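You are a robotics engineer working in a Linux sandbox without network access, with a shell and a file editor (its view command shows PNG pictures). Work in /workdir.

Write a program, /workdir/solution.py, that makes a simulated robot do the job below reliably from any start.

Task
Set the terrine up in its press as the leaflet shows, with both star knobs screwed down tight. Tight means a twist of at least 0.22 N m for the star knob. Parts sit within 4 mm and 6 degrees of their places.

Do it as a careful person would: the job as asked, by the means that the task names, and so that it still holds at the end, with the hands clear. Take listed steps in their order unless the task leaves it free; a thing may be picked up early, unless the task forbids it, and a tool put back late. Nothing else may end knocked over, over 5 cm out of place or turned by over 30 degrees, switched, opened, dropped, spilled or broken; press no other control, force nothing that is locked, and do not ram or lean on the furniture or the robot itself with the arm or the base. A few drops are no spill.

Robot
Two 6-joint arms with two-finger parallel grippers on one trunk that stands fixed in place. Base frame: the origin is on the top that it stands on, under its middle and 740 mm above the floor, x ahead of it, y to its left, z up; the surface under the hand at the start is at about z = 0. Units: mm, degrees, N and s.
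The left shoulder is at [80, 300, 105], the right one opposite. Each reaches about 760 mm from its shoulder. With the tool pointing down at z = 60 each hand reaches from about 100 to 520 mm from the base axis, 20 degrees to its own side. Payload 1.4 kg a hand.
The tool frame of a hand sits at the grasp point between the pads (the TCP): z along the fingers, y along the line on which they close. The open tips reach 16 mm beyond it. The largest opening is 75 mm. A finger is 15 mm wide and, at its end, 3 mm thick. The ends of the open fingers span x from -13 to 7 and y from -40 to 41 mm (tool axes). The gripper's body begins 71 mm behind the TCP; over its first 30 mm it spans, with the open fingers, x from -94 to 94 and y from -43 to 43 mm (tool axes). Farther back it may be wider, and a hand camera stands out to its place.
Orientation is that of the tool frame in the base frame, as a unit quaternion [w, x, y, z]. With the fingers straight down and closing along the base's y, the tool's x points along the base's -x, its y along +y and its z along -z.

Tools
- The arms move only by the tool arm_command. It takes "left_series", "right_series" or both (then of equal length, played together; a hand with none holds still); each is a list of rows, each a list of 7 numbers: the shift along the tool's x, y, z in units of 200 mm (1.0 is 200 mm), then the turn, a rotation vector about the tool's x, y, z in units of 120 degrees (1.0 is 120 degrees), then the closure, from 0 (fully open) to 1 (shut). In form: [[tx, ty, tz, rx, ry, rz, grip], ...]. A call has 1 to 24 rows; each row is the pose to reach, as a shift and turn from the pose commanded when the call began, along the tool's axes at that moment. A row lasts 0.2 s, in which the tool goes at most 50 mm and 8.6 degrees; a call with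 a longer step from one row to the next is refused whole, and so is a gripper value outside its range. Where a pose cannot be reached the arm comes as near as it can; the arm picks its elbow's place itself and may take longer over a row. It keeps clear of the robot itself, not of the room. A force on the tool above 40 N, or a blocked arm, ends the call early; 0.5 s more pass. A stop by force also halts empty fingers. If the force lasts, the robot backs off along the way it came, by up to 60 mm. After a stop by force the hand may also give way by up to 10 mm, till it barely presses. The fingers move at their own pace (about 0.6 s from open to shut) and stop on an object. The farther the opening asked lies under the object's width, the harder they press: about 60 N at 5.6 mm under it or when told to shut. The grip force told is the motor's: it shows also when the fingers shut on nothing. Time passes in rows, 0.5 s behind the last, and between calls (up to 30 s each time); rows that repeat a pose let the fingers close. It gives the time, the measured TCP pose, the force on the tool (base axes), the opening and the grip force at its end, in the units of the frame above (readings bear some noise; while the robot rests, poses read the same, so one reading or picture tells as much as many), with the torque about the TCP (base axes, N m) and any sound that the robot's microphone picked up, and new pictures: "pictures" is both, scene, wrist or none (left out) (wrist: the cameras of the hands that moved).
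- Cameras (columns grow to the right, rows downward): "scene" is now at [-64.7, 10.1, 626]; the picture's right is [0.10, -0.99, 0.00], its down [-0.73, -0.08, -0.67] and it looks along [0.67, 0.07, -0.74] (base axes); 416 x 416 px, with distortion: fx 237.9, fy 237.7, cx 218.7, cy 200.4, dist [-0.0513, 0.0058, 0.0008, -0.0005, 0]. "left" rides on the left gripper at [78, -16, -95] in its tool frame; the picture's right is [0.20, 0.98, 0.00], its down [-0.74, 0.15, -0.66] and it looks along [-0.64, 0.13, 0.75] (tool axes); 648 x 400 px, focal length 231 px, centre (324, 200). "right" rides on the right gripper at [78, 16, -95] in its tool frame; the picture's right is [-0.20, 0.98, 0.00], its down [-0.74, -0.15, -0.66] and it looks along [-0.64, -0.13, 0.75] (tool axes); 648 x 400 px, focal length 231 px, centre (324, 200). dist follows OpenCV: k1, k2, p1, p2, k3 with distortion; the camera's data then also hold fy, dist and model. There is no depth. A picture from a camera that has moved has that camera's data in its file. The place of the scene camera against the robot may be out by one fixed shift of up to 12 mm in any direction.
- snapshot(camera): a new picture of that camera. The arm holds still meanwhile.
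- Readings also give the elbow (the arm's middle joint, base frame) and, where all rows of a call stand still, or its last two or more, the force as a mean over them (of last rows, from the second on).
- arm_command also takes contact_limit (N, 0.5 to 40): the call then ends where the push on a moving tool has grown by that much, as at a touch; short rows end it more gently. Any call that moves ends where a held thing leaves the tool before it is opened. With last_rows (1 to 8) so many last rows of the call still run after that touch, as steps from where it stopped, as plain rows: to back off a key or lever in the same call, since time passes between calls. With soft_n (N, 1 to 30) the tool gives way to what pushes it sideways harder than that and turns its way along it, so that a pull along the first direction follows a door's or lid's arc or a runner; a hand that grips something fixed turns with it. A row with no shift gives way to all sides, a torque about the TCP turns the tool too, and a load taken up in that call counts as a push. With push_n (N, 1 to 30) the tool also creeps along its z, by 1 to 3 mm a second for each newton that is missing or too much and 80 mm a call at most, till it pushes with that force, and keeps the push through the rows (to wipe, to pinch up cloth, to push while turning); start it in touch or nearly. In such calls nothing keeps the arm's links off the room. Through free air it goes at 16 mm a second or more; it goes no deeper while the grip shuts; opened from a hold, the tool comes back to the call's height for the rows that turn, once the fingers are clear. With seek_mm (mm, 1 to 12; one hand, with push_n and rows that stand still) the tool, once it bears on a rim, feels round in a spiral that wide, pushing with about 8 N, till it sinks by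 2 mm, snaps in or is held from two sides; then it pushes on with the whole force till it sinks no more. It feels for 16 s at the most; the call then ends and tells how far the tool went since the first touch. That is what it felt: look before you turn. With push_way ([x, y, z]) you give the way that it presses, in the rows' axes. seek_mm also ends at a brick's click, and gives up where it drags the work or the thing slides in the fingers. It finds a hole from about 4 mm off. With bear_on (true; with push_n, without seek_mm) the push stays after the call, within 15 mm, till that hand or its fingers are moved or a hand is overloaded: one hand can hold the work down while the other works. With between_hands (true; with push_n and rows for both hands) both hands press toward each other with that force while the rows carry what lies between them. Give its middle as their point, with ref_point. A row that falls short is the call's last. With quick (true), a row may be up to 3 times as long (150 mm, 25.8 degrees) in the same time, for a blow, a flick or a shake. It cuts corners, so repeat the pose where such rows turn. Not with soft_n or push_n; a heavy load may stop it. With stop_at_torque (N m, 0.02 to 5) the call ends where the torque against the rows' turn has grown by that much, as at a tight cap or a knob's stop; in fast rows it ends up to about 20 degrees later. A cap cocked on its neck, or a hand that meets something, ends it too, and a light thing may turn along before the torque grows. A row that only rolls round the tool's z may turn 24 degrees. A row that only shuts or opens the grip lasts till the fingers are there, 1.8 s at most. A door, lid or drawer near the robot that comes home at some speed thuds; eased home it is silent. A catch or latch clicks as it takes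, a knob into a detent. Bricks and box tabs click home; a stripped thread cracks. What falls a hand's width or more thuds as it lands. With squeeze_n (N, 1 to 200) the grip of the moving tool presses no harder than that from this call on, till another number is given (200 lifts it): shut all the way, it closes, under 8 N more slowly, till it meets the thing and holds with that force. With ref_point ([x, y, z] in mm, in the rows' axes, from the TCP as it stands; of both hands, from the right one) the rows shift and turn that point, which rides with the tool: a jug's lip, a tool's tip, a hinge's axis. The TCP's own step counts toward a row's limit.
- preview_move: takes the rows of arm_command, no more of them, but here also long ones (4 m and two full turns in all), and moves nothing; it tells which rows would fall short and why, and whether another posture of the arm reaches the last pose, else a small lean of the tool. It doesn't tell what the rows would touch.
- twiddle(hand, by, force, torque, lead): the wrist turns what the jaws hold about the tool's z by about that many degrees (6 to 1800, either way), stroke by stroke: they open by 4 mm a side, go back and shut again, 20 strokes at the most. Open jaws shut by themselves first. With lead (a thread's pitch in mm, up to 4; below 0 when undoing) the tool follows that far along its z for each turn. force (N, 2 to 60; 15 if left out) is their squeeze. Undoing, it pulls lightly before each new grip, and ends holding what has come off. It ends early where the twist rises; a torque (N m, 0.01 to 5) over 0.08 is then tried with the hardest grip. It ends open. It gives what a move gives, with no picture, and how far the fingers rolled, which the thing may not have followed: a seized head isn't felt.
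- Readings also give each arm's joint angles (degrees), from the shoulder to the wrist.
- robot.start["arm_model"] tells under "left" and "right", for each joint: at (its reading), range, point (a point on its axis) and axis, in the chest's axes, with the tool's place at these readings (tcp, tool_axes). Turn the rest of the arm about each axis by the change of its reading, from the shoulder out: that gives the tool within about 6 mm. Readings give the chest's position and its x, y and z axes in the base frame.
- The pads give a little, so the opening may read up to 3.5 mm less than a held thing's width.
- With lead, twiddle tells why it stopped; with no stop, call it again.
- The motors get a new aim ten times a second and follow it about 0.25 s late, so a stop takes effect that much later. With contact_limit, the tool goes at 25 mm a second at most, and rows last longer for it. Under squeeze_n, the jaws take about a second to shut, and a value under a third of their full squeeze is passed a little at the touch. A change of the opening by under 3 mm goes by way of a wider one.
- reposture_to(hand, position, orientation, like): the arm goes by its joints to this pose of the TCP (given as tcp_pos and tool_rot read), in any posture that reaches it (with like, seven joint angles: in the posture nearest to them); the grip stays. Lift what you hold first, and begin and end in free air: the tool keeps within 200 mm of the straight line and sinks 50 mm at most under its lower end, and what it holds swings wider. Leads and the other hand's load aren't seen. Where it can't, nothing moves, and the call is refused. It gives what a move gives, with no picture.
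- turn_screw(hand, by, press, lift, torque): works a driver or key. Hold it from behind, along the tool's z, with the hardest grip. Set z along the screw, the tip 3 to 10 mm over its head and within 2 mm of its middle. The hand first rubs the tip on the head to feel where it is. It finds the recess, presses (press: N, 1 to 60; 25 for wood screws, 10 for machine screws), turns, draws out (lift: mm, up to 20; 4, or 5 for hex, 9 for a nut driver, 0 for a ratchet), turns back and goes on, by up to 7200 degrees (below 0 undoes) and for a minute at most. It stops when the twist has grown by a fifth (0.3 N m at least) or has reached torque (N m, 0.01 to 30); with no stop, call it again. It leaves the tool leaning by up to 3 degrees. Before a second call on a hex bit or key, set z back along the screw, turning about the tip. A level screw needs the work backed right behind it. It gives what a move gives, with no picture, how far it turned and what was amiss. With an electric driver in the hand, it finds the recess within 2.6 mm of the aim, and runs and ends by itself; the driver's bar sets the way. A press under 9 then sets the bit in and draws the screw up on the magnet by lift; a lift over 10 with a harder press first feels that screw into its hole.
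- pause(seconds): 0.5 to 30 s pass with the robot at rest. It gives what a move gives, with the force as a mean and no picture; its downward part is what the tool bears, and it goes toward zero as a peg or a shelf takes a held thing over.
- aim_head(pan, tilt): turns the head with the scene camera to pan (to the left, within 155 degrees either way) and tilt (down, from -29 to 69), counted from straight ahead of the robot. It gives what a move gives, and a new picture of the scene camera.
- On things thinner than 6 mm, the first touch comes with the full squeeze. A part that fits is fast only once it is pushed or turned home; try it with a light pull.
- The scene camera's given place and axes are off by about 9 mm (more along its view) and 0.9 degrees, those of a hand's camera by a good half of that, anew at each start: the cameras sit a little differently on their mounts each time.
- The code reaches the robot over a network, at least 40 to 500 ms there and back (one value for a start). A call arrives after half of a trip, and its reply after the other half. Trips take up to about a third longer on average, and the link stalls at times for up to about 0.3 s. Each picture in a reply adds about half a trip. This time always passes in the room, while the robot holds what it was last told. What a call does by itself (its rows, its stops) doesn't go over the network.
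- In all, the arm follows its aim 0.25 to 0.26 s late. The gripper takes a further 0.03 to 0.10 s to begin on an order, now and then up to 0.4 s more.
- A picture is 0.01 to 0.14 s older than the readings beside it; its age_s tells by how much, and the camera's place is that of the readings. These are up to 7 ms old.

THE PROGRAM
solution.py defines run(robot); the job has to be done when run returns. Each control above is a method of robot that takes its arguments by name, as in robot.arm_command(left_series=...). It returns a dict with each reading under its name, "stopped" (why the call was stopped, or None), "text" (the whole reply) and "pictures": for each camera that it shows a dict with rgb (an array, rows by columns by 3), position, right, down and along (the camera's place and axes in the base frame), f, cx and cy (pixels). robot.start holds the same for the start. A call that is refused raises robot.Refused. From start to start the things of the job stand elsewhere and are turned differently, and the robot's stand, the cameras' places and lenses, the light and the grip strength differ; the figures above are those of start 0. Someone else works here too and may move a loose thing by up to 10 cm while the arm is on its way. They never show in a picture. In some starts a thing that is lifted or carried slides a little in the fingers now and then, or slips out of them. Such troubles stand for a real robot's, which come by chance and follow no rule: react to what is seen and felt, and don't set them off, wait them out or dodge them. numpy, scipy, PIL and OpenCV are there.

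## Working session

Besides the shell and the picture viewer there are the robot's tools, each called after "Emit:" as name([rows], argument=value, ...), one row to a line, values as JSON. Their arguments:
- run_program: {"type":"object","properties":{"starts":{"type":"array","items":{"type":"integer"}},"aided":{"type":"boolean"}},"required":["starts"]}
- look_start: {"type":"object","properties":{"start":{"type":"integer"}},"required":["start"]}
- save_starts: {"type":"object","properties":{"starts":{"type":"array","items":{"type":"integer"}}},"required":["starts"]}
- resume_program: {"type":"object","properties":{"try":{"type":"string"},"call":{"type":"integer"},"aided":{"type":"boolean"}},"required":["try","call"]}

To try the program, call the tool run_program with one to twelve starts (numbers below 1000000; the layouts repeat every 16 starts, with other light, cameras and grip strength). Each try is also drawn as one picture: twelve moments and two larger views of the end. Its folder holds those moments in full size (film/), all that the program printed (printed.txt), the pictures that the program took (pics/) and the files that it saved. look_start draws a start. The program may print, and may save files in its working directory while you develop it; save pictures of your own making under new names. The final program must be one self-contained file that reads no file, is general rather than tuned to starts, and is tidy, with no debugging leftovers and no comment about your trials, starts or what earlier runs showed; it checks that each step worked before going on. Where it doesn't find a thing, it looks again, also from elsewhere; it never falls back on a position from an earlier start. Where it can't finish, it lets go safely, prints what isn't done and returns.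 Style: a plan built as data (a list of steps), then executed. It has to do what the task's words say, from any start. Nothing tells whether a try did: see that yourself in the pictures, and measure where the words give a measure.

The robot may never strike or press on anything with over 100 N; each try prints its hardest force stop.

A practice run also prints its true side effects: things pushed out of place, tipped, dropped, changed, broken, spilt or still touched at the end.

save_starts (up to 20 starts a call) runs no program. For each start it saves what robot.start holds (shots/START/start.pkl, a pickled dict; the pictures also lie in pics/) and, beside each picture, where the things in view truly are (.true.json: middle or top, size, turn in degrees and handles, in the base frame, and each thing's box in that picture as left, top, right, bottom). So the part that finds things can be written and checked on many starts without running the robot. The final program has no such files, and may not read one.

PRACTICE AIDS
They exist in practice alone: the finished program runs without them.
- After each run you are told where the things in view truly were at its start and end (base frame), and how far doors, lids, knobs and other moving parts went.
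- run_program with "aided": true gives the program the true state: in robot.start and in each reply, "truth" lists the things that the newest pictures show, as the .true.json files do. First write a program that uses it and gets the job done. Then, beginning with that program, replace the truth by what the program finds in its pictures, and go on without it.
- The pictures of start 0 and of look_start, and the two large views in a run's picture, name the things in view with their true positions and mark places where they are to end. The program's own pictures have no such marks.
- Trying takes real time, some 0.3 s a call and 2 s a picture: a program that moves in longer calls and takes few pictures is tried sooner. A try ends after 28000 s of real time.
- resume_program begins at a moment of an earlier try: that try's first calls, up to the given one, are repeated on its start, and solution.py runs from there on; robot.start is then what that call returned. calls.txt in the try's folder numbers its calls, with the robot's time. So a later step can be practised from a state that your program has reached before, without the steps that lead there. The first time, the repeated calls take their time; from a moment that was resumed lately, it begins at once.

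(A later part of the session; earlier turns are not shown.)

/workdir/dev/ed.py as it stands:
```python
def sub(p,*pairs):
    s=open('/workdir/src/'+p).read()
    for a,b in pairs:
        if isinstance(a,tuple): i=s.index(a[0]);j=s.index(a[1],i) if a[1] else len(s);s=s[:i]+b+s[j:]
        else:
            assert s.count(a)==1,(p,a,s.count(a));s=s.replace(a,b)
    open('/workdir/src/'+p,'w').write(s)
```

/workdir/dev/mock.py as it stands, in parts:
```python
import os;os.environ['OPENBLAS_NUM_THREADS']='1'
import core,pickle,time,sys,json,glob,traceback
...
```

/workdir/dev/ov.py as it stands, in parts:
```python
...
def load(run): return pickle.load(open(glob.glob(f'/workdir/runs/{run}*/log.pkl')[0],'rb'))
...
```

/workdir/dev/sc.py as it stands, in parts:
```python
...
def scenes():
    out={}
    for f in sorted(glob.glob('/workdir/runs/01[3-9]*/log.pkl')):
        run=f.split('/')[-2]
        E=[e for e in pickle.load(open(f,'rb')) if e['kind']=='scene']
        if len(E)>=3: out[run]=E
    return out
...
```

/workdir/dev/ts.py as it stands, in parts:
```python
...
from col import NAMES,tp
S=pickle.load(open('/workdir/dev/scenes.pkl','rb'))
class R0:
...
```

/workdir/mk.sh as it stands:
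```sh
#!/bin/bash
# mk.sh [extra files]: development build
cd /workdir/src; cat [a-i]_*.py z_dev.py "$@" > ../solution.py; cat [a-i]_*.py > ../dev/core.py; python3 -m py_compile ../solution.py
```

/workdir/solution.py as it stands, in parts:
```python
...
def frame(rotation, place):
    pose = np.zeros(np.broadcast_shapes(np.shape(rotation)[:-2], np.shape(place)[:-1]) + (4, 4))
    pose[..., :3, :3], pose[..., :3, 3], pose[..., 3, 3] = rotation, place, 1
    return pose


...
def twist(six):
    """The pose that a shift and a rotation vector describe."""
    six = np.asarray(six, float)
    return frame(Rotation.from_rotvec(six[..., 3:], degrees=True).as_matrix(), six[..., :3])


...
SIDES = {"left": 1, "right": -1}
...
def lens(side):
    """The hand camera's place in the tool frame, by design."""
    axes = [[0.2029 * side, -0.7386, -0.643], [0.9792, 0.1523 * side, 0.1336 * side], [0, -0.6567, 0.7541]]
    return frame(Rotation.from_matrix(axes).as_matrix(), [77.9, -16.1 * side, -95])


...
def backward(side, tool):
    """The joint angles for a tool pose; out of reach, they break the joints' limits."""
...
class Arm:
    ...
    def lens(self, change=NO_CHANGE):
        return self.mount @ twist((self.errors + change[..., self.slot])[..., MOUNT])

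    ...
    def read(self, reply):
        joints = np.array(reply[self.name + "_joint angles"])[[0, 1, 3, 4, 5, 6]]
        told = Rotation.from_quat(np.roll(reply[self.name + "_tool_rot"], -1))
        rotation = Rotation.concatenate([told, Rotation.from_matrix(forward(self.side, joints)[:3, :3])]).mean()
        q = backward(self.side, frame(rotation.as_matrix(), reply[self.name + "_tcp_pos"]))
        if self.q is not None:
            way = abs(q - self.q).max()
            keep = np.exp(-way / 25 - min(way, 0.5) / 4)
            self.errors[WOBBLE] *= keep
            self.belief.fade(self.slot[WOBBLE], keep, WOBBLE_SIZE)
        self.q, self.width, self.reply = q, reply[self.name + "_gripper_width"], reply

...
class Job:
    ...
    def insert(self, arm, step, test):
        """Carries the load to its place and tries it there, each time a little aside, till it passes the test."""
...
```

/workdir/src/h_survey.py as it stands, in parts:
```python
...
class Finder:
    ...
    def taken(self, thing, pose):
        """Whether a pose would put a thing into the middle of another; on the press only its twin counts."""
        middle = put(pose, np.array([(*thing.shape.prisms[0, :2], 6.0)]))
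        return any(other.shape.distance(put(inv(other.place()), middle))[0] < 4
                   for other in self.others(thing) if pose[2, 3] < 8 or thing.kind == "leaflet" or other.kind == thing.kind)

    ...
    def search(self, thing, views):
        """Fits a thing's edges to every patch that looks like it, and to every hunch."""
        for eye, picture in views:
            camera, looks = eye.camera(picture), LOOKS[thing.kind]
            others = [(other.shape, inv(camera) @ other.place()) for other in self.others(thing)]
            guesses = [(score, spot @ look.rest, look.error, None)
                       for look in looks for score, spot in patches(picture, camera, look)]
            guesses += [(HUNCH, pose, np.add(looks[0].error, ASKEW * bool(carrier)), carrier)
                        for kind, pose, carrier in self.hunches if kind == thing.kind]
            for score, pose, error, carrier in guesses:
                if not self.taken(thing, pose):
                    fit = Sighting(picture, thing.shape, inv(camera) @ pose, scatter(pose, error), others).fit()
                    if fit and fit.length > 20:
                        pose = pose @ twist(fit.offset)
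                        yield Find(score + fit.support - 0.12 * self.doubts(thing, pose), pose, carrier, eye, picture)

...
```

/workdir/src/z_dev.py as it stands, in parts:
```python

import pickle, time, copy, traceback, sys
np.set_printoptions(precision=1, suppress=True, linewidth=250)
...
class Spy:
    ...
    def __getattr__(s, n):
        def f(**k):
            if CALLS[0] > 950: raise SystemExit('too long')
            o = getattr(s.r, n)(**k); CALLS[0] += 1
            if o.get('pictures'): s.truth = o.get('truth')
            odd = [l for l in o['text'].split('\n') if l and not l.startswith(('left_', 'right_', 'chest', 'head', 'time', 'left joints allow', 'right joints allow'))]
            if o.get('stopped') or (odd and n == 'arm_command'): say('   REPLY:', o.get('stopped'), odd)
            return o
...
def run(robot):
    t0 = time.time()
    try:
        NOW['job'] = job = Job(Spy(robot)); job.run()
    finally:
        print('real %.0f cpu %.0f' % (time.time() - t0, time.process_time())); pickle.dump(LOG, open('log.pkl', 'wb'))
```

Emit:
run_program(starts=[48,49,50,51,52,53,54,55,56,57,58,59], aided=true)

```text
start 48: the program crashed; ended at 18 s after 7 calls; force stops 0; side effects: none; picture: runs/017_start48/film.png
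truly, at the start (base frame, mm): terrine press middle [380.0, 17.0, 67.0], turned -2.0 degrees; drip tray middle [287.0, 258.0, 10.0], turned 164.0 degrees; terrine mould middle [557.0, 241.0, 30.0], turned -169.0 degrees; pressing plate middle [565.0, -399.0, 18.0], turned 59.0 degrees; bridge bar middle [553.0, -83.0, 6.0], turned -92.0 degrees; pusher block middle [465.0, -233.0, 20.0], turned -140.0 degrees; pusher block middle [399.0, -230.0, 20.0], turned 143.0 degrees; star knob middle [405.0, -93.0, 12.0], turned -155.0 degrees; star knob middle [290.0, -199.0, 12.0], turned -136.0 degrees; tart shell middle [357.0, -487.0, 12.0], turned 124.0 degrees; salmon cone middle [463.0, -518.0, 49.0], turned 90.0 degrees; tart shell middle [277.0, -487.0, 12.0], turned 90.0 degrees; avocado cone middle [527.0, -518.0, 49.0], turned 90.0 degrees; pastry tray middle [317.0, -527.0, 6.0], turned -90.0 degrees; cone stand middle [495.0, -550.0, 15.0], turned -90.0 degrees; tart shell middle [357.0, -567.0, 12.0], turned 141.0 degrees
truly, at the end (base frame, mm): terrine press middle [380.0, 17.0, 67.0], turned -2.0 degrees; drip tray middle [287.0, 258.0, 10.0], turned 164.0 degrees; terrine mould middle [557.0, 241.0, 30.0], turned -169.0 degrees; pressing plate middle [565.0, -399.0, 18.0], turned 59.0 degrees; bridge bar middle [553.0, -83.0, 6.0], turned -92.0 degrees; pusher block middle [465.0, -233.0, 20.0], turned -140.0 degrees; pusher block middle [399.0, -230.0, 20.0], turned 143.0 degrees; star knob middle [405.0, -93.0, 12.0], turned -155.0 degrees; star knob middle [290.0, -199.0, 12.0], turned -136.0 degrees
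[7] real 64 cpu 14
Traceback (most recent call last):
  File "solution.py", line 1873, in run
    NOW['job'] = job = Job(Spy(robot)); job.run()
                                        ~~~~~~~^^
  File "solution.py", line 1798, in run
    if not self.carry_out(step):
           ~~~~~~~~~~~~~~^^^^^^
  File "solution.py", line 1766, in carry_out
    self.survey(step)
    ~~~~~~~~~~~^^^^^^
  File "solution.py", line 1482, in survey
    finder.map_clutter(overview)
    ~~~~~~~~~~~~~~~~~~^^^^^^^^^^
  File "solution.py", line 1320, in map_clutter
    maps = [self.foreign(picture, eye.camera(picture)) for eye, picture in views]
            ~~~~~~~~~~~~^^^^^^^^^^^^^^^^^^^^^^^^^^^^^^
  File "solution.py", line 1311, in foreign
    picture = copy(picture)
TypeError: 'module' object is not callable. Did you mean: 'copy.copy(...)'?

start 49: the program crashed; ended at 21 s after 6 calls; force stops 0; side effects: none; picture: runs/017_start49/film.png
truly, at the start (base frame, mm): terrine press middle [459.0, -220.0, 67.0], turned -70.0 degrees; drip tray middle [173.0, -28.0, 10.0], turned -48.0 degrees; terrine mould middle [559.0, 82.0, 30.0], turned 171.0 degrees; pressing plate middle [571.0, -526.0, 18.0], turned -172.0 degrees; bridge bar middle [315.0, -229.0, 6.0], turned -86.0 degrees; pusher block middle [205.0, -267.0, 20.0], turned -112.0 degrees; pusher block middle [390.0, -556.0, 20.0], turned 131.0 degrees; star knob middle [368.0, -435.0, 12.0], turned 162.0 degrees; star knob middle [285.0, -566.0, 12.0], turned -60.0 degrees; tart shell middle [277.0, -687.0, 12.0], turned 90.0 degrees; pump spout middle [405.0, 452.0, 36.0], turned -90.0 degrees; pastry tray middle [317.0, -727.0, 6.0], turned -90.0 degrees; tart shell middle [277.0, -767.0, 12.0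], turned 107.0 degrees; tart shell middle [357.0, -687.0, 12.0], turned 124.0 degrees; drying block middle [405.0, 530.0, 10.0], turned -90.0 degrees; salmon cone middle [463.0, -718.0, 49.0], turned 90.0 degrees
truly, at the end (base frame, mm): terrine press middle [459.0, -220.0, 67.0], turned -70.0 degrees; drip tray middle [173.0, -28.0, 10.0], turned -48.0 degrees; terrine mould middle [559.0, 82.0, 30.0], turned 171.0 degrees; pressing plate middle [571.0, -526.0, 18.0], turned -172.0 degrees; bridge bar middle [315.0, -229.0, 6.0], turned -86.0 degrees; pusher block middle [205.0, -267.0, 20.0], turned -112.0 degrees; pusher block middle [390.0, -556.0, 20.0], turned 131.0 degrees; star knob middle [368.0, -435.0, 12.0], turned 162.0 degrees; star knob middle [285.0, -566.0, 12.0], turned -60.0 degrees
[6] real 66 cpu 14
Traceback (most recent call last):
  File "solution.py", line 1873, in run
    NOW['job'] = job = Job(Spy(robot)); job.run()
                                        ~~~~~~~^^
  File "solution.py", line 1798, in run
    if not self.carry_out(step):
           ~~~~~~~~~~~~~~^^^^^^
  File "solution.py", line 1766, in carry_out
    self.survey(step)
    ~~~~~~~~~~~^^^^^^
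  File "solution.py", line 1482, in survey
    finder.map_clutter(overview)
    ~~~~~~~~~~~~~~~~~~^^^^^^^^^^
  File "solution.py", line 1320, in map_clutter
    maps = [self.foreign(picture, eye.camera(picture)) for eye, picture in views]
            ~~~~~~~~~~~~^^^^^^^^^^^^^^^^^^^^^^^^^^^^^^
  File "solution.py", line 1311, in foreign
    picture = copy(picture)
TypeError: 'module' object is not callable. Did you mean: 'copy.copy(...)'?

start 50: the program crashed; ended at 20 s after 7 calls; force stops 0; side effects: none; picture: runs/017_start50/film.png
truly, at the start (base frame, mm): terrine press middle [365.0, 39.0, 67.0], turned -95.0 degrees; drip tray middle [256.0, 421.0, 10.0], turned 109.0 degrees; terrine mould middle [410.0, 237.0, 30.0], turned -3.0 degrees; pressing plate middle [551.0, -223.0, 18.0], turned 6.0 degrees; bridge bar middle [172.0, 99.0, 6.0], turned 59.0 degrees; pusher block middle [451.0, -135.0, 20.0], turned 77.0 degrees; pusher block middle [314.0, -217.0, 20.0], turned -86.0 degrees; star knob middle [499.0, 23.0, 12.0], turned -34.0 degrees; star knob middle [273.0, -160.0, 12.0], turned -144.0 degrees; tart shell middle [357.0, -387.0, 12.0], turned 124.0 degrees; salmon cone middle [463.0, -418.0, 49.0], turned 90.0 degrees; tart shell middle [277.0, -387.0, 12.0], turned 90.0 degrees; pastry tray middle [317.0, -427.0, 6.0], turned -90.0 degrees; salmon cone middle [463.0, -482.0, 49.0], turned 90.0 degrees; tart shell middle [357.0, -467.0, 12.0], turned 141.0 degrees; cone stand middle [495.0, -450.0, 15.0], turned -90.0 degrees
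truly, at the end (base frame, mm): terrine press middle [365.0, 39.0, 67.0], turned -95.0 degrees; drip tray middle [256.0, 421.0, 10.0], turned 109.0 degrees; terrine mould middle [410.0, 237.0, 30.0], turned -3.0 degrees; pressing plate middle [551.0, -223.0, 18.0], turned 6.0 degrees; bridge bar middle [172.0, 99.0, 6.0], turned 59.0 degrees; pusher block middle [451.0, -135.0, 20.0], turned 77.0 degrees; pusher block middle [314.0, -217.0, 20.0], turned -86.0 degrees; star knob middle [499.0, 23.0, 12.0], turned -34.0 degrees; star knob middle [273.0, -160.0, 12.0], turned -144.0 degrees
[7] real 64 cpu 13
Traceback (most recent call last):
  File "solution.py", line 1873, in run
    NOW['job'] = job = Job(Spy(robot)); job.run()
                                        ~~~~~~~^^
  File "solution.py", line 1798, in run
    if not self.carry_out(step):
           ~~~~~~~~~~~~~~^^^^^^
  File "solution.py", line 1766, in carry_out
    self.survey(step)
    ~~~~~~~~~~~^^^^^^
  File "solution.py", line 1482, in survey
    finder.map_clutter(overview)
    ~~~~~~~~~~~~~~~~~~^^^^^^^^^^
  File "solution.py", line 1320, in map_clutter
    maps = [self.foreign(picture, eye.camera(picture)) for eye, picture in views]
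            ~~~~~~~~~~~~^^^^^^^^^^^^^^^^^^^^^^^^^^^^^^
  File "solution.py", line 1311, in foreign
    picture = copy(picture)
TypeError: 'module' object is not callable. Did you mean: 'copy.copy(...)'?

start 51: the program crashed; ended at 18 s after 7 calls; force stops 0; side effects: none; picture: runs/017_start51/film.png
truly, at the start (base frame, mm): terrine press middle [490.0, 87.0, 67.0], turned 92.0 degrees; drip tray middle [277.0, 238.0, 10.0], turned 16.0 degrees; terrine mould middle [570.0, 393.0, 30.0], turned 38.0 degrees; pressing plate middle [534.0, -308.0, 18.0], turned -35.0 degrees; bridge bar middle [342.0, 8.0, 6.0], turned 88.0 degrees; pusher block middle [353.0, -265.0, 20.0], turned -168.0 degrees; pusher block middle [265.0, 5.0, 20.0], turned 16.0 degrees; star knob middle [218.0, -110.0, 12.0], turned 35.0 degrees; star knob middle [270.0, -205.0, 12.0], turned 23.0 degrees; tart shell middle [357.0, -387.0, 12.0], turned 124.0 degrees; salmon cone middle [463.0, -418.0, 49.0], turned 90.0 degrees; tart shell middle [277.0, -387.0, 12.0], turned 90.0 degrees; pastry tray middle [317.0, -427.0, 6.0], turned -90.0 degrees; salmon cone middle [463.0, -482.0, 49.0], turned 90.0 degrees; tart shell middle [357.0, -467.0, 12.0], turned 141.0 degrees; cone stand middle [495.0, -450.0, 15.0], turned -90.0 degrees
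truly, at the end (base frame, mm): terrine press middle [490.0, 87.0, 67.0], turned 92.0 degrees; drip tray middle [277.0, 238.0, 10.0], turned 16.0 degrees; terrine mould middle [570.0, 393.0, 30.0], turned 38.0 degrees; pressing plate middle [534.0, -308.0, 18.0], turned -35.0 degrees; bridge bar middle [342.0, 8.0, 6.0], turned 88.0 degrees; pusher block middle [353.0, -265.0, 20.0], turned -168.0 degrees; pusher block middle [265.0, 5.0, 20.0], turned 16.0 degrees; star knob middle [218.0, -110.0, 12.0], turned 35.0 degrees; star knob middle [270.0, -205.0, 12.0], turned 23.0 degrees
[7] real 74 cpu 14
Traceback (most recent call last):
  File "solution.py", line 1873, in run
    NOW['job'] = job = Job(Spy(robot)); job.run()
                                        ~~~~~~~^^
  File "solution.py", line 1798, in run
    if not self.carry_out(step):
           ~~~~~~~~~~~~~~^^^^^^
  File "solution.py", line 1766, in carry_out
    self.survey(step)
    ~~~~~~~~~~~^^^^^^
  File "solution.py", line 1482, in survey
    finder.map_clutter(overview)
    ~~~~~~~~~~~~~~~~~~^^^^^^^^^^
  File "solution.py", line 1320, in map_clutter
    maps = [self.foreign(picture, eye.camera(picture)) for eye, picture in views]
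            ~~~~~~~~~~~~^^^^^^^^^^^^^^^^^^^^^^^^^^^^^^
  File "solution.py", line 1311, in foreign
    picture = copy(picture)
TypeError: 'module' object is not callable. Did you mean: 'copy.copy(...)'?

start 52: the program crashed; ended at 18 s after 7 calls; force stops 0; side effects: none; picture: runs/017_start52/film.png
truly, at the start (base frame, mm): terrine press middle [393.0, -66.0, 67.0], turned -91.0 degrees; drip tray middle [380.0, 241.0, 10.0], turned 95.0 degrees; terrine mould middle [648.0, 221.0, 30.0], turned -77.0 degrees; pressing plate middle [562.0, -437.0, 18.0], turned 131.0 degrees; bridge bar middle [186.0, -124.0, 6.0], turned 49.0 degrees; pusher block middle [345.0, -372.0, 20.0], turned -35.0 degrees; pusher block middle [251.0, -301.0, 20.0], turned 34.0 degrees; star knob middle [375.0, -271.0, 12.0], turned -27.0 degrees; star knob middle [468.0, -321.0, 12.0], turned -49.0 degrees; tart shell middle [357.0, -537.0, 12.0], turned 124.0 degrees; salmon cone middle [463.0, -568.0, 49.0], turned 90.0 degrees; tart shell middle [277.0, -537.0, 12.0], turned 90.0 degrees; avocado cone middle [527.0, -568.0, 49.0], turned 90.0 degrees; pastry tray middle [317.0, -577.0, 6.0], turned -90.0 degrees; pump spout middle [405.0, 602.0, 36.0], turned -90.0 degrees; cone stand middle [495.0, -600.0, 15.0], turned -90.0 degrees
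truly, at the end (base frame, mm): terrine press middle [393.0, -66.0, 67.0], turned -91.0 degrees; drip tray middle [380.0, 241.0, 10.0], turned 95.0 degrees; terrine mould middle [648.0, 221.0, 30.0], turned -77.0 degrees; pressing plate middle [562.0, -437.0, 18.0], turned 131.0 degrees; bridge bar middle [186.0, -124.0, 6.0], turned 49.0 degrees; pusher block middle [345.0, -372.0, 20.0], turned -35.0 degrees; pusher block middle [251.0, -301.0, 20.0], turned 34.0 degrees; star knob middle [375.0, -271.0, 12.0], turned -27.0 degrees; star knob middle [468.0, -321.0, 12.0], turned -49.0 degrees
[7] real 74 cpu 14
Traceback (most recent call last):
  File "solution.py", line 1873, in run
    NOW['job'] = job = Job(Spy(robot)); job.run()
                                        ~~~~~~~^^
  File "solution.py", line 1798, in run
    if not self.carry_out(step):
           ~~~~~~~~~~~~~~^^^^^^
  File "solution.py", line 1766, in carry_out
    self.survey(step)
    ~~~~~~~~~~~^^^^^^
  File "solution.py", line 1482, in survey
    finder.map_clutter(overview)
    ~~~~~~~~~~~~~~~~~~^^^^^^^^^^
  File "solution.py", line 1320, in map_clutter
    maps = [self.foreign(picture, eye.camera(picture)) for eye, picture in views]
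            ~~~~~~~~~~~~^^^^^^^^^^^^^^^^^^^^^^^^^^^^^^
  File "solution.py", line 1311, in foreign
    picture = copy(picture)
TypeError: 'module' object is not callable. Did you mean: 'copy.copy(...)'?

start 53: the program crashed; ended at 19 s after 7 calls; force stops 0; side effects: none; picture: runs/017_start53/film.png
truly, at the start (base frame, mm): terrine press middle [297.0, -34.0, 67.0], turned -171.0 degrees; drip tray middle [472.0, 339.0, 10.0], turned -90.0 degrees; terrine mould middle [600.0, 422.0, 30.0], turned 68.0 degrees; pressing plate middle [599.0, -249.0, 18.0], turned -55.0 degrees; bridge bar middle [211.0, 220.0, 6.0], turned 84.0 degrees; pusher block middle [408.0, 97.0, 20.0], turned -130.0 degrees; pusher block middle [456.0, 81.0, 20.0], turned -79.0 degrees; star knob middle [507.0, 157.0, 12.0], turned 29.0 degrees; star knob middle [351.0, -176.0, 12.0], turned -3.0 degrees; salmon cone middle [463.0, -368.0, 49.0], turned 90.0 degrees; tart shell middle [357.0, -337.0, 12.0], turned 124.0 degrees; avocado cone middle [527.0, -368.0, 49.0], turned 90.0 degrees; salmon cone middle [463.0, -432.0, 49.0], turned 90.0 degrees; pastry tray middle [317.0, -377.0, 6.0], turned -90.0 degrees; tart shell middle [277.0, -337.0, 12.0], turned 90.0 degrees; tart shell middle [357.0, -417.0, 12.0], turned 141.0 degrees
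truly, at the end (base frame, mm): terrine press middle [297.0, -34.0, 67.0], turned -171.0 degrees; drip tray middle [472.0, 339.0, 10.0], turned -90.0 degrees; terrine mould middle [600.0, 422.0, 30.0], turned 68.0 degrees; pressing plate middle [599.0, -249.0, 18.0], turned -55.0 degrees; bridge bar middle [211.0, 220.0, 6.0], turned 84.0 degrees; pusher block middle [408.0, 97.0, 20.0], turned -130.0 degrees; pusher block middle [456.0, 81.0, 20.0], turned -79.0 degrees; star knob middle [507.0, 157.0, 12.0], turned 29.0 degrees; star knob middle [351.0, -176.0, 12.0], turned -3.0 degrees
[7] real 67 cpu 14
Traceback (most recent call last):
  File "solution.py", line 1873, in run
    NOW['job'] = job = Job(Spy(robot)); job.run()
                                        ~~~~~~~^^
  File "solution.py", line 1798, in run
    if not self.carry_out(step):
           ~~~~~~~~~~~~~~^^^^^^
  File "solution.py", line 1766, in carry_out
    self.survey(step)
    ~~~~~~~~~~~^^^^^^
  File "solution.py", line 1482, in survey
    finder.map_clutter(overview)
    ~~~~~~~~~~~~~~~~~~^^^^^^^^^^
  File "solution.py", line 1320, in map_clutter
    maps = [self.foreign(picture, eye.camera(picture)) for eye, picture in views]
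            ~~~~~~~~~~~~^^^^^^^^^^^^^^^^^^^^^^^^^^^^^^
  File "solution.py", line 1311, in foreign
    picture = copy(picture)
TypeError: 'module' object is not callable. Did you mean: 'copy.copy(...)'?

start 54: the program crashed; ended at 21 s after 7 calls; force stops 0; side effects: none; picture: runs/017_start54/film.png
truly, at the start (base frame, mm): terrine press middle [352.0, 148.0, 67.0], turned -106.0 degrees; drip tray middle [195.0, 441.0, 10.0], turned 96.0 degrees; terrine mould middle [577.0, 431.0, 30.0], turned -157.0 degrees; pressing plate middle [463.0, -209.0, 18.0], turned 125.0 degrees; bridge bar middle [205.0, 126.0, 6.0], turned -95.0 degrees; pusher block middle [77.0, -23.0, 20.0], turned -50.0 degrees; pusher block middle [367.0, -55.0, 20.0], turned 45.0 degrees; star knob middle [116.0, 113.0, 12.0], turned 179.0 degrees; star knob middle [343.0, -186.0, 12.0], turned 11.0 degrees; salmon cone middle [413.0, -368.0, 49.0], turned 90.0 degrees; avocado cone middle [477.0, -368.0, 49.0], turned 90.0 degrees; tart shell middle [307.0, -337.0, 12.0], turned 124.0 degrees; salmon cone middle [413.0, -432.0, 49.0], turned 90.0 degrees; cone stand middle [445.0, -400.0, 15.0], turned -90.0 degrees; avocado cone middle [477.0, -432.0, 49.0], turned 90.0 degrees; tart shell middle [307.0, -417.0, 12.0], turned 141.0 degrees
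truly, at the end (base frame, mm): terrine press middle [352.0, 148.0, 67.0], turned -106.0 degrees; drip tray middle [195.0, 441.0, 10.0], turned 96.0 degrees; terrine mould middle [577.0, 431.0, 30.0], turned -157.0 degrees; pressing plate middle [463.0, -209.0, 18.0], turned 125.0 degrees; bridge bar middle [205.0, 126.0, 6.0], turned -95.0 degrees; pusher block middle [77.0, -23.0, 20.0], turned -50.0 degrees; pusher block middle [367.0, -55.0, 20.0], turned 45.0 degrees; star knob middle [116.0, 113.0, 12.0], turned 179.0 degrees; star knob middle [343.0, -186.0, 12.0], turned 11.0 degrees; tart shell middle [227.0, -417.0, 12.0], turned 107.0 degrees; tart shell middle [227.0, -337.0, 12.0], turned 90.0 degrees
[7] real 69 cpu 13
Traceback (most recent call last):
  File "solution.py", line 1873, in run
    NOW['job'] = job = Job(Spy(robot)); job.run()
                                        ~~~~~~~^^
  File "solution.py", line 1798, in run
    if not self.carry_out(step):
           ~~~~~~~~~~~~~~^^^^^^
  File "solution.py", line 1766, in carry_out
    self.survey(step)
    ~~~~~~~~~~~^^^^^^
  File "solution.py", line 1482, in survey
    finder.map_clutter(overview)
    ~~~~~~~~~~~~~~~~~~^^^^^^^^^^
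  File "solution.py", line 1320, in map_clutter
    maps = [self.foreign(picture, eye.camera(picture)) for eye, picture in views]
            ~~~~~~~~~~~~^^^^^^^^^^^^^^^^^^^^^^^^^^^^^^
  File "solution.py", line 1311, in foreign
    picture = copy(picture)
TypeError: 'module' object is not callable. Did you mean: 'copy.copy(...)'?

start 55: the program crashed; ended at 18 s after 7 calls; force stops 0; side effects: none; picture: runs/017_start55/film.png
truly, at the start (base frame, mm): terrine press middle [458.0, 21.0, 67.0], turned 90.0 degrees; drip tray middle [305.0, 319.0, 10.0], turned 152.0 degrees; terrine mould middle [494.0, 326.0, 30.0], turned -64.0 degrees; pressing plate middle [449.0, -224.0, 18.0], turned -76.0 degrees; bridge bar middle [264.0, 11.0, 6.0], turned 90.0 degrees; pusher block middle [345.0, 3.0, 20.0], turned -41.0 degrees; pusher block middle [290.0, -263.0, 20.0], turned 35.0 degrees; star knob middle [345.0, 82.0, 12.0], turned -4.0 degrees; star knob middle [184.0, -98.0, 12.0], turned -113.0 degrees; tart shell middle [357.0, -387.0, 12.0], turned 124.0 degrees; salmon cone middle [463.0, -418.0, 49.0], turned 90.0 degrees; tart shell middle [277.0, -387.0, 12.0], turned 90.0 degrees; pastry tray middle [317.0, -427.0, 6.0], turned -90.0 degrees; salmon cone middle [463.0, -482.0, 49.0], turned 90.0 degrees; tart shell middle [357.0, -467.0, 12.0], turned 141.0 degrees; cone stand middle [495.0, -450.0, 15.0], turned -90.0 degrees
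truly, at the end (base frame, mm): terrine press middle [458.0, 21.0, 67.0], turned 90.0 degrees; drip tray middle [305.0, 319.0, 10.0], turned 152.0 degrees; terrine mould middle [494.0, 326.0, 30.0], turned -64.0 degrees; pressing plate middle [449.0, -224.0, 18.0], turned -76.0 degrees; bridge bar middle [264.0, 11.0, 6.0], turned 90.0 degrees; pusher block middle [345.0, 3.0, 20.0], turned -41.0 degrees; pusher block middle [290.0, -263.0, 20.0], turned 35.0 degrees; star knob middle [345.0, 82.0, 12.0], turned -4.0 degrees; star knob middle [184.0, -98.0, 12.0], turned -113.0 degrees
[7] real 69 cpu 13
Traceback (most recent call last):
  File "solution.py", line 1873, in run
    NOW['job'] = job = Job(Spy(robot)); job.run()
                                        ~~~~~~~^^
  File "solution.py", line 1798, in run
    if not self.carry_out(step):
           ~~~~~~~~~~~~~~^^^^^^
  File "solution.py", line 1766, in carry_out
    self.survey(step)
    ~~~~~~~~~~~^^^^^^
  File "solution.py", line 1482, in survey
    finder.map_clutter(overview)
    ~~~~~~~~~~~~~~~~~~^^^^^^^^^^
  File "solution.py", line 1320, in map_clutter
    maps = [self.foreign(picture, eye.camera(picture)) for eye, picture in views]
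            ~~~~~~~~~~~~^^^^^^^^^^^^^^^^^^^^^^^^^^^^^^
  File "solution.py", line 1311, in foreign
    picture = copy(picture)
TypeError: 'module' object is not callable. Did you mean: 'copy.copy(...)'?

start 56: the program crashed; ended at 19 s after 7 calls; force stops 0; side effects: none; picture: runs/017_start56/film.png
truly, at the start (base frame, mm): terrine press middle [403.0, 102.0, 67.0], turned 163.0 degrees; drip tray middle [264.0, 340.0, 10.0], turned 165.0 degrees; terrine mould middle [579.0, 355.0, 30.0], turned 167.0 degrees; pressing plate middle [465.0, -287.0, 18.0], turned -95.0 degrees; bridge bar middle [203.0, -53.0, 6.0], turned -95.0 degrees; pusher block middle [380.0, -125.0, 20.0], turned 6.0 degrees; pusher block middle [382.0, -226.0, 20.0], turned 88.0 degrees; star knob middle [173.0, -238.0, 12.0], turned 75.0 degrees; star knob middle [597.0, -257.0, 12.0], turned 16.0 degrees; tart shell middle [357.0, -387.0, 12.0], turned 124.0 degrees; salmon cone middle [463.0, -418.0, 49.0], turned 90.0 degrees; tart shell middle [277.0, -387.0, 12.0], turned 90.0 degrees; pastry tray middle [317.0, -427.0, 6.0], turned -90.0 degrees; salmon cone middle [463.0, -482.0, 49.0], turned 90.0 degrees; tart shell middle [357.0, -467.0, 12.0], turned 141.0 degrees; cone stand middle [495.0, -450.0, 15.0], turned -90.0 degrees
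truly, at the end (base frame, mm): terrine press middle [403.0, 102.0, 67.0], turned 163.0 degrees; drip tray middle [264.0, 340.0, 10.0], turned 165.0 degrees; terrine mould middle [579.0, 355.0, 30.0], turned 167.0 degrees; pressing plate middle [465.0, -287.0, 18.0], turned -95.0 degrees; bridge bar middle [203.0, -53.0, 6.0], turned -95.0 degrees; pusher block middle [380.0, -125.0, 20.0], turned 6.0 degrees; pusher block middle [382.0, -226.0, 20.0], turned 88.0 degrees; star knob middle [173.0, -238.0, 12.0], turned 75.0 degrees; star knob middle [597.0, -257.0, 12.0], turned 16.0 degrees
[7] real 67 cpu 14
Traceback (most recent call last):
  File "solution.py", line 1873, in run
    NOW['job'] = job = Job(Spy(robot)); job.run()
                                        ~~~~~~~^^
  File "solution.py", line 1798, in run
    if not self.carry_out(step):
           ~~~~~~~~~~~~~~^^^^^^
  File "solution.py", line 1766, in carry_out
    self.survey(step)
    ~~~~~~~~~~~^^^^^^
  File "solution.py", line 1482, in survey
    finder.map_clutter(overview)
    ~~~~~~~~~~~~~~~~~~^^^^^^^^^^
  File "solution.py", line 1320, in map_clutter
    maps = [self.foreign(picture, eye.camera(picture)) for eye, picture in views]
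            ~~~~~~~~~~~~^^^^^^^^^^^^^^^^^^^^^^^^^^^^^^
  File "solution.py", line 1311, in foreign
    picture = copy(picture)
TypeError: 'module' object is not callable. Did you mean: 'copy.copy(...)'?

start 57: the program crashed; ended at 18 s after 7 calls; force stops 0; side effects: none; picture: runs/017_start57/film.png
truly, at the start (base frame, mm): terrine press middle [313.0, 117.0, 67.0], turned -88.0 degrees; drip tray middle [232.0, 411.0, 10.0], turned -1.0 degrees; terrine mould middle [421.0, 465.0, 30.0], turned 97.0 degrees; pressing plate middle [398.0, -177.0, 18.0], turned -91.0 degrees; bridge bar middle [127.0, 98.0, 6.0], turned -67.0 degrees; pusher block middle [336.0, -85.0, 20.0], turned 135.0 degrees; pusher block middle [153.0, -232.0, 20.0], turned 118.0 degrees; star knob middle [74.0, -89.0, 12.0], turned 32.0 degrees; star knob middle [258.0, -140.0, 12.0], turned 58.0 degrees; avocado cone middle [427.0, -368.0, 49.0], turned 90.0 degrees; salmon cone middle [363.0, -368.0, 49.0], turned 90.0 degrees; cone stand middle [395.0, -400.0, 15.0], turned -90.0 degrees; avocado cone middle [427.0, -432.0, 49.0], turned 90.0 degrees; salmon cone middle [363.0, -432.0, 49.0], turned 90.0 degrees; tart shell middle [257.0, -337.0, 12.0], turned 124.0 degrees; tart shell middle [257.0, -417.0, 12.0], turned 141.0 degrees
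truly, at the end (base frame, mm): terrine press middle [313.0, 117.0, 67.0], turned -88.0 degrees; drip tray middle [232.0, 411.0, 10.0], turned -1.0 degrees; terrine mould middle [421.0, 465.0, 30.0], turned 97.0 degrees; pressing plate middle [398.0, -177.0, 18.0], turned -91.0 degrees; bridge bar middle [127.0, 98.0, 6.0], turned -67.0 degrees; pusher block middle [336.0, -85.0, 20.0], turned 135.0 degrees; pusher block middle [153.0, -232.0, 20.0], turned 118.0 degrees; star knob middle [74.0, -89.0, 12.0], turned 32.0 degrees; star knob middle [258.0, -140.0, 12.0], turned 58.0 degrees; tart shell middle [177.0, -417.0, 12.0], turned 107.0 degrees; tart shell middle [177.0, -337.0, 12.0], turned 90.0 degrees
[7] real 70 cpu 13
Traceback (most recent call last):
  File "solution.py", line 1873, in run
    NOW['job'] = job = Job(Spy(robot)); job.run()
                                        ~~~~~~~^^
  File "solution.py", line 1798, in run
    if not self.carry_out(step):
           ~~~~~~~~~~~~~~^^^^^^
  File "solution.py", line 1766, in carry_out
    self.survey(step)
    ~~~~~~~~~~~^^^^^^
  File "solution.py", line 1482, in survey
    finder.map_clutter(overview)
    ~~~~~~~~~~~~~~~~~~^^^^^^^^^^
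  File "solution.py", line 1320, in map_clutter
    maps = [self.foreign(picture, eye.camera(picture)) for eye, picture in views]
            ~~~~~~~~~~~~^^^^^^^^^^^^^^^^^^^^^^^^^^^^^^
  File "solution.py", line 1311, in foreign
    picture = copy(picture)
TypeError: 'module' object is not callable. Did you mean: 'copy.copy(...)'?

start 58: the program crashed; ended at 19 s after 7 calls; force stops 0; side effects: none; picture: runs/017_start58/film.png
truly, at the start (base frame, mm): terrine press middle [295.0, -148.0, 67.0], turned -162.0 degrees; drip tray middle [384.0, 273.0, 10.0], turned -101.0 degrees; terrine mould middle [504.0, 262.0, 30.0], turned -99.0 degrees; pressing plate middle [510.0, -348.0, 18.0], turned -84.0 degrees; bridge bar middle [258.0, 196.0, 6.0], turned -91.0 degrees; pusher block middle [499.0, -124.0, 20.0], turned 0.0 degrees; pusher block middle [350.0, -300.0, 20.0], turned 78.0 degrees; star knob middle [296.0, -328.0, 12.0], turned 100.0 degrees; star knob middle [433.0, 60.0, 12.0], turned 167.0 degrees; tart shell middle [357.0, -487.0, 12.0], turned 124.0 degrees; salmon cone middle [463.0, -518.0, 49.0], turned 90.0 degrees; tart shell middle [277.0, -487.0, 12.0], turned 90.0 degrees; avocado cone middle [527.0, -518.0, 49.0], turned 90.0 degrees; pastry tray middle [317.0, -527.0, 6.0], turned -90.0 degrees; cone stand middle [495.0, -550.0, 15.0], turned -90.0 degrees; tart shell middle [357.0, -567.0, 12.0], turned 141.0 degrees
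truly, at the end (base frame, mm): terrine press middle [295.0, -148.0, 67.0], turned -162.0 degrees; drip tray middle [384.0, 273.0, 10.0], turned -101.0 degrees; terrine mould middle [504.0, 262.0, 30.0], turned -99.0 degrees; pressing plate middle [510.0, -348.0, 18.0], turned -84.0 degrees; bridge bar middle [258.0, 196.0, 6.0], turned -91.0 degrees; pusher block middle [499.0, -124.0, 20.0], turned 0.0 degrees; pusher block middle [350.0, -300.0, 20.0], turned 78.0 degrees; star knob middle [296.0, -328.0, 12.0], turned 100.0 degrees; star knob middle [433.0, 60.0, 12.0], turned 167.0 degrees
[7] real 77 cpu 14
Traceback (most recent call last):
  File "solution.py", line 1873, in run
    NOW['job'] = job = Job(Spy(robot)); job.run()
                                        ~~~~~~~^^
  File "solution.py", line 1798, in run
    if not self.carry_out(step):
           ~~~~~~~~~~~~~~^^^^^^
  File "solution.py", line 1766, in carry_out
    self.survey(step)
    ~~~~~~~~~~~^^^^^^
  File "solution.py", line 1482, in survey
    finder.map_clutter(overview)
    ~~~~~~~~~~~~~~~~~~^^^^^^^^^^
  File "solution.py", line 1320, in map_clutter
    maps = [self.foreign(picture, eye.camera(picture)) for eye, picture in views]
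            ~~~~~~~~~~~~^^^^^^^^^^^^^^^^^^^^^^^^^^^^^^
  File "solution.py", line 1311, in foreign
    picture = copy(picture)
TypeError: 'module' object is not callable. Did you mean: 'copy.copy(...)'?

start 59: the program crashed; ended at 20 s after 7 calls; force stops 0; side effects: none; picture: runs/017_start59/film.png
truly, at the start (base frame, mm): terrine press middle [322.0, -58.0, 67.0], turned -90.0 degrees; drip tray middle [326.0, 310.0, 10.0], turned -73.0 degrees; terrine mould middle [557.0, 285.0, 30.0], turned -93.0 degrees; pressing plate middle [442.0, -367.0, 18.0], turned -78.0 degrees; bridge bar middle [162.0, 43.0, 6.0], turned 92.0 degrees; pusher block middle [339.0, -258.0, 20.0], turned -24.0 degrees; pusher block middle [459.0, -76.0, 20.0], turned 101.0 degrees; star knob middle [465.0, -134.0, 12.0], turned 119.0 degrees; star knob middle [357.0, -359.0, 12.0], turned -98.0 degrees; salmon cone middle [413.0, -518.0, 49.0], turned 90.0 degrees; tart shell middle [307.0, -487.0, 12.0], turned 124.0 degrees; avocado cone middle [477.0, -518.0, 49.0], turned 90.0 degrees; tart shell middle [227.0, -487.0, 12.0], turned 90.0 degrees; cone stand middle [445.0, -550.0, 15.0], turned -90.0 degrees; pastry tray middle [267.0, -527.0, 6.0], turned -90.0 degrees; salmon cone middle [413.0, -582.0, 49.0], turned 90.0 degrees
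truly, at the end (base frame, mm): terrine press middle [322.0, -58.0, 67.0], turned -90.0 degrees; drip tray middle [326.0, 310.0, 10.0], turned -73.0 degrees; terrine mould middle [557.0, 285.0, 30.0], turned -93.0 degrees; pressing plate middle [442.0, -367.0, 18.0], turned -78.0 degrees; bridge bar middle [162.0, 43.0, 6.0], turned 92.0 degrees; pusher block middle [339.0, -258.0, 20.0], turned -24.0 degrees; pusher block middle [459.0, -76.0, 20.0], turned 101.0 degrees; star knob middle [465.0, -134.0, 12.0], turned 119.0 degrees; star knob middle [357.0, -359.0, 12.0], turned -98.0 degrees; tart shell middle [227.0, -487.0, 12.0], turned 90.0 degrees; tart shell middle [227.0, -567.0, 12.0], turned 107.0 degrees
[7] real 74 cpu 14
Traceback (most recent call last):
  File "solution.py", line 1873, in run
    NOW['job'] = job = Job(Spy(robot)); job.run()
                                        ~~~~~~~^^
  File "solution.py", line 1798, in run
    if not self.carry_out(step):
           ~~~~~~~~~~~~~~^^^^^^
  File "solution.py", line 1766, in carry_out
    self.survey(step)
    ~~~~~~~~~~~^^^^^^
  File "solution.py", line 1482, in survey
    finder.map_clutter(overview)
    ~~~~~~~~~~~~~~~~~~^^^^^^^^^^
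  File "solution.py", line 1320, in map_clutter
    maps = [self.foreign(picture, eye.camera(picture)) for eye, picture in views]
            ~~~~~~~~~~~~^^^^^^^^^^^^^^^^^^^^^^^^^^^^^^
  File "solution.py", line 1311, in foreign
    picture = copy(picture)
TypeError: 'module' object is not callable. Did you mean: 'copy.copy(...)'?
```

```bash
cd /workdir/dev; sed -i 's/^import pickle, time, copy, traceback, sys/import pickle, time, traceback, sys/' ../src/z_dev.py; ../mk.sh
cat > smoke.py <<'E'
# runs the built solution.py on a mock robot with stored head pictures and useless wrist pictures
import os;os.environ['OPENBLAS_NUM_THREADS']='1'
import sys,pickle,numpy as np,runpy
os.makedirs('/tmp/smoke',exist_ok=True);os.chdir('/tmp/smoke')
import importlib.util
sp=importlib.util.spec_from_file_location('sol','/workdir/solution.py');sol=importlib.util.module_from_spec(sp);sp.loader.exec_module(sol)
from scipy.spatial.transform import Rotation
S=pickle.load(open('/workdir/dev/scenes.pkl','rb'))['014_start0']
class Mock:
    class Refused(Exception): pass
    def __init__(s):
        s.start=pickle.load(open('/workdir/shots/0/start.pkl','rb'));s.o=dict(s.start);s.o.pop('pictures')
        s.M={h:sol.frame(Rotation.from_quat(np.roll(s.o[h+'_tool_rot'],-1)).as_matrix(),s.o[h+'_tcp_pos']) for h in sol.SIDES};s.n=0
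    def arm_command(s,**k):
        for h,side in sol.SIDES.items():
            if h+'_series' in k:
                R=np.array(k[h+'_series']);M=s.M[h]=s.M[h]@sol.twist(R[-1,:6]*np.repeat([200,120],3));q=sol.backward(side,M)
                s.o[h+'_tcp_pos']=M[:3,3];s.o[h+'_tool_rot']=np.roll(Rotation.from_matrix(M[:3,:3]).as_quat(),1);s.o[h+'_joint angles']=np.insert(q,2,0);s.o[h+'_gripper_width']=75*(1-R[-1,6])
        return dict(s.o,stopped=None,text='')
    def aim_head(s,pan,tilt): return dict(s.o,text='',pictures={'scene':S[{32:0,-32:1}.get(pan,2)]['data']})
    def snapshot(s,camera):
        d=dict(s.start['pictures'][camera]);C=s.M[camera]@sol.lens(sol.SIDES[camera]);d.update(position=C[:3,3],right=C[:3,0],down=C[:3,1],along=C[:3,2]);return dict(text='',pictures={camera:d})
sol.TRIES=2
sol.run(Mock())
E
python3 smoke.py 2>&1 | tail -12 | cut -c1-200; grep -c . /tmp/smoke/say.txt; grep ADOPT /tmp/smoke/say.txt | head -14 | cut -c1-170
```

```text
[30] To place the tray: the press is not where it was thought to be.
[58] To place the tray: the press is not where it was thought to be.
[60] Not done: place the tray, place the mould, place the plate, place the block, place the block, place the bar, fasten the knob, fast
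[60] real 35 cpu 33
107
[7] ADOPT leaflet 1.27 (array([629.2, -48.3,   4.9]), -91, 0) 1.52[629 -48   5] 1.52[629 -48   5] 1.52[622 -49   3] 1.45[632 -48   3] 1.30[601 -48  -5]
[7] ADOPT leaflet 1.27 (array([600.9, -47.9,  -4.9]), -92, 1) 1.52[629 -48   5] 1.52[629 -48   5] 1.52[622 -49   3] 1.45[632 -48   3] 1.30[601 -48  -5]
[7] ADOPT leaflet 1.27 False 1.52[629 -48   5] 1.52[629 -48   5] 1.52[622 -49   3] 1.45[632 -48   3] 1.30[601 -48  -5]
[7] ADOPT press 1.27 (array([387.7,  20.4,   0. ]), -2, 0) 1.68[388  20   0] 1.64[395  20   0] 1.63[393  21   0] 1.08[678 797   0] 1.03[335 274   0]
[7] ADOPT tray 1.27 (array([290.5, 260.9,  -0. ]), -16, 0) 1.69[291 261   0] 1.68[291 261   0] 1.67[290 261   0] 0.89[611 749   0] 0.88[578 800   0]
[7] ADOPT mould 1.27 (array([561.9, 242.6,  -0. ]), 10, 0) 1.67[562 243   0] 1.67[562 243   0] 1.60[562 243   0] 0.81[ 348 -737    0] 0.80[ 397 -685    0]
[7] ADOPT plate 1.27 (array([ 569.4, -403.9,   -0. ]), -122, 0) 1.48[ 569 -404    0] 1.46[ 571 -404    0] 1.03[552 796   0] 1.00[693 797   0] 0.99[ 510 -517    0]
[7] ADOPT block 1.27 (array([ 405.9, -235.4,   -0. ]), -180, 0) 1.82[ 406 -235    0] 1.71[ 404 -234    0] 1.70[ 472 -239    0] 1.70[ 404 -235    0] 1.65[ 471 -237    0]
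[7] ADOPT block 1.27 (array([ 472. , -238.6,   -0. ]), -180, 0) 1.70[ 472 -239    0] 1.65[ 471 -238    0] 1.59[ 470 -237    0] 1.03[418 665   0] 0.78[407 766   0]
[7] ADOPT bar 1.27 (array([558. , -85.2,  -0. ]), -91, 0) 1.56[558 -85   0] 1.50[559 -86   0] 1.27[ 600 -802    0] 1.16[583 729   0]
[7] ADOPT knob 1.27 (array([409.9, -95.4,   0. ]), -157, 0) 1.73[410 -95   0] 1.71[ 294 -203    0] 1.69[410 -95   0] 1.68[409 -95   0] 1.67[ 294 -203    0]
[7] ADOPT knob 1.27 (array([ 294.4, -202.9,    0. ]), 152, 0) 1.71[ 294 -203    0] 1.67[ 294 -203    0] 1.67[ 294 -203    0] 1.02[ 664 -786    0] 0.99[ 440 -665    0]
[36] ADOPT press 1.27 (array([384.5,  15.3,   0. ]), -2, 0) 1.65[384  15   0] 1.64[384  16   0] 1.63[385  16   0] 1.00[332 266   0] 0.98[334 265   0]
[36] ADOPT tray 1.27 (array([290.2, 260.4,  -0. ]), -16, 0) 1.69[290 260   0] 1.67[290 261   0] 1.67[290 261   0] 1.42[290 261   0] 1.38[290 260   0]
```

```bash
cd /workdir/dev; cat > /tmp/e.py <<'E'
from ed import sub
sub('h_survey.py',
('(*thing.shape.prisms[0, :2], 6.0)','(*thing.shape.prisms[0, :2], max(6, thing.shape.height / 5))'),
('if pose[2, 3] < 8 or thing.kind == "leaflet" or other.kind','if pose[2, 3] < 8 or other.kind'),
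('''                if not self.taken(thing, pose):''','''                within_reach = np.hypot(pose[0, 3] - 60, abs(pose[1, 3]) - 300) < 700
                if (within_reach or not thing.part) and not self.taken(thing, pose):'''))
E
PYTHONPATH=. python3 /tmp/e.py; ../mk.sh; python3 smoke.py 2>&1 | tail -2 | cut -c1-200;  grep ADOPT /tmp/smoke/say.txt | head -4 | cut -c1-170; rm -rf /workdir/runs/017_*
```

```text
[61] Not done: place the tray, place the mould, place the plate, place the block, place the block, place the bar, fasten the knob, fast
[61] real 30 cpu 30
[7] ADOPT leaflet 1.27 (array([629.2, -48.3,   4.9]), -91, 0) 1.52[629 -48   5] 1.52[629 -48   5] 1.52[622 -49   3] 1.45[632 -48   3] 1.30[601 -48  -5]
[7] ADOPT leaflet 1.27 False 1.52[629 -48   5] 1.52[629 -48   5] 1.52[622 -49   3] 1.45[632 -48   3] 1.30[601 -48  -5]
[7] ADOPT leaflet 1.27 False 1.52[629 -48   5] 1.52[629 -48   5] 1.52[622 -49   3] 1.45[632 -48   3] 1.30[601 -48  -5]
[7] ADOPT press 1.27 (array([387.7,  20.4,   0. ]), -2, 0) 1.68[388  20   0] 1.64[395  20   0] 1.63[393  21   0] 1.08[678 797   0] 1.03[335 274   0]
```

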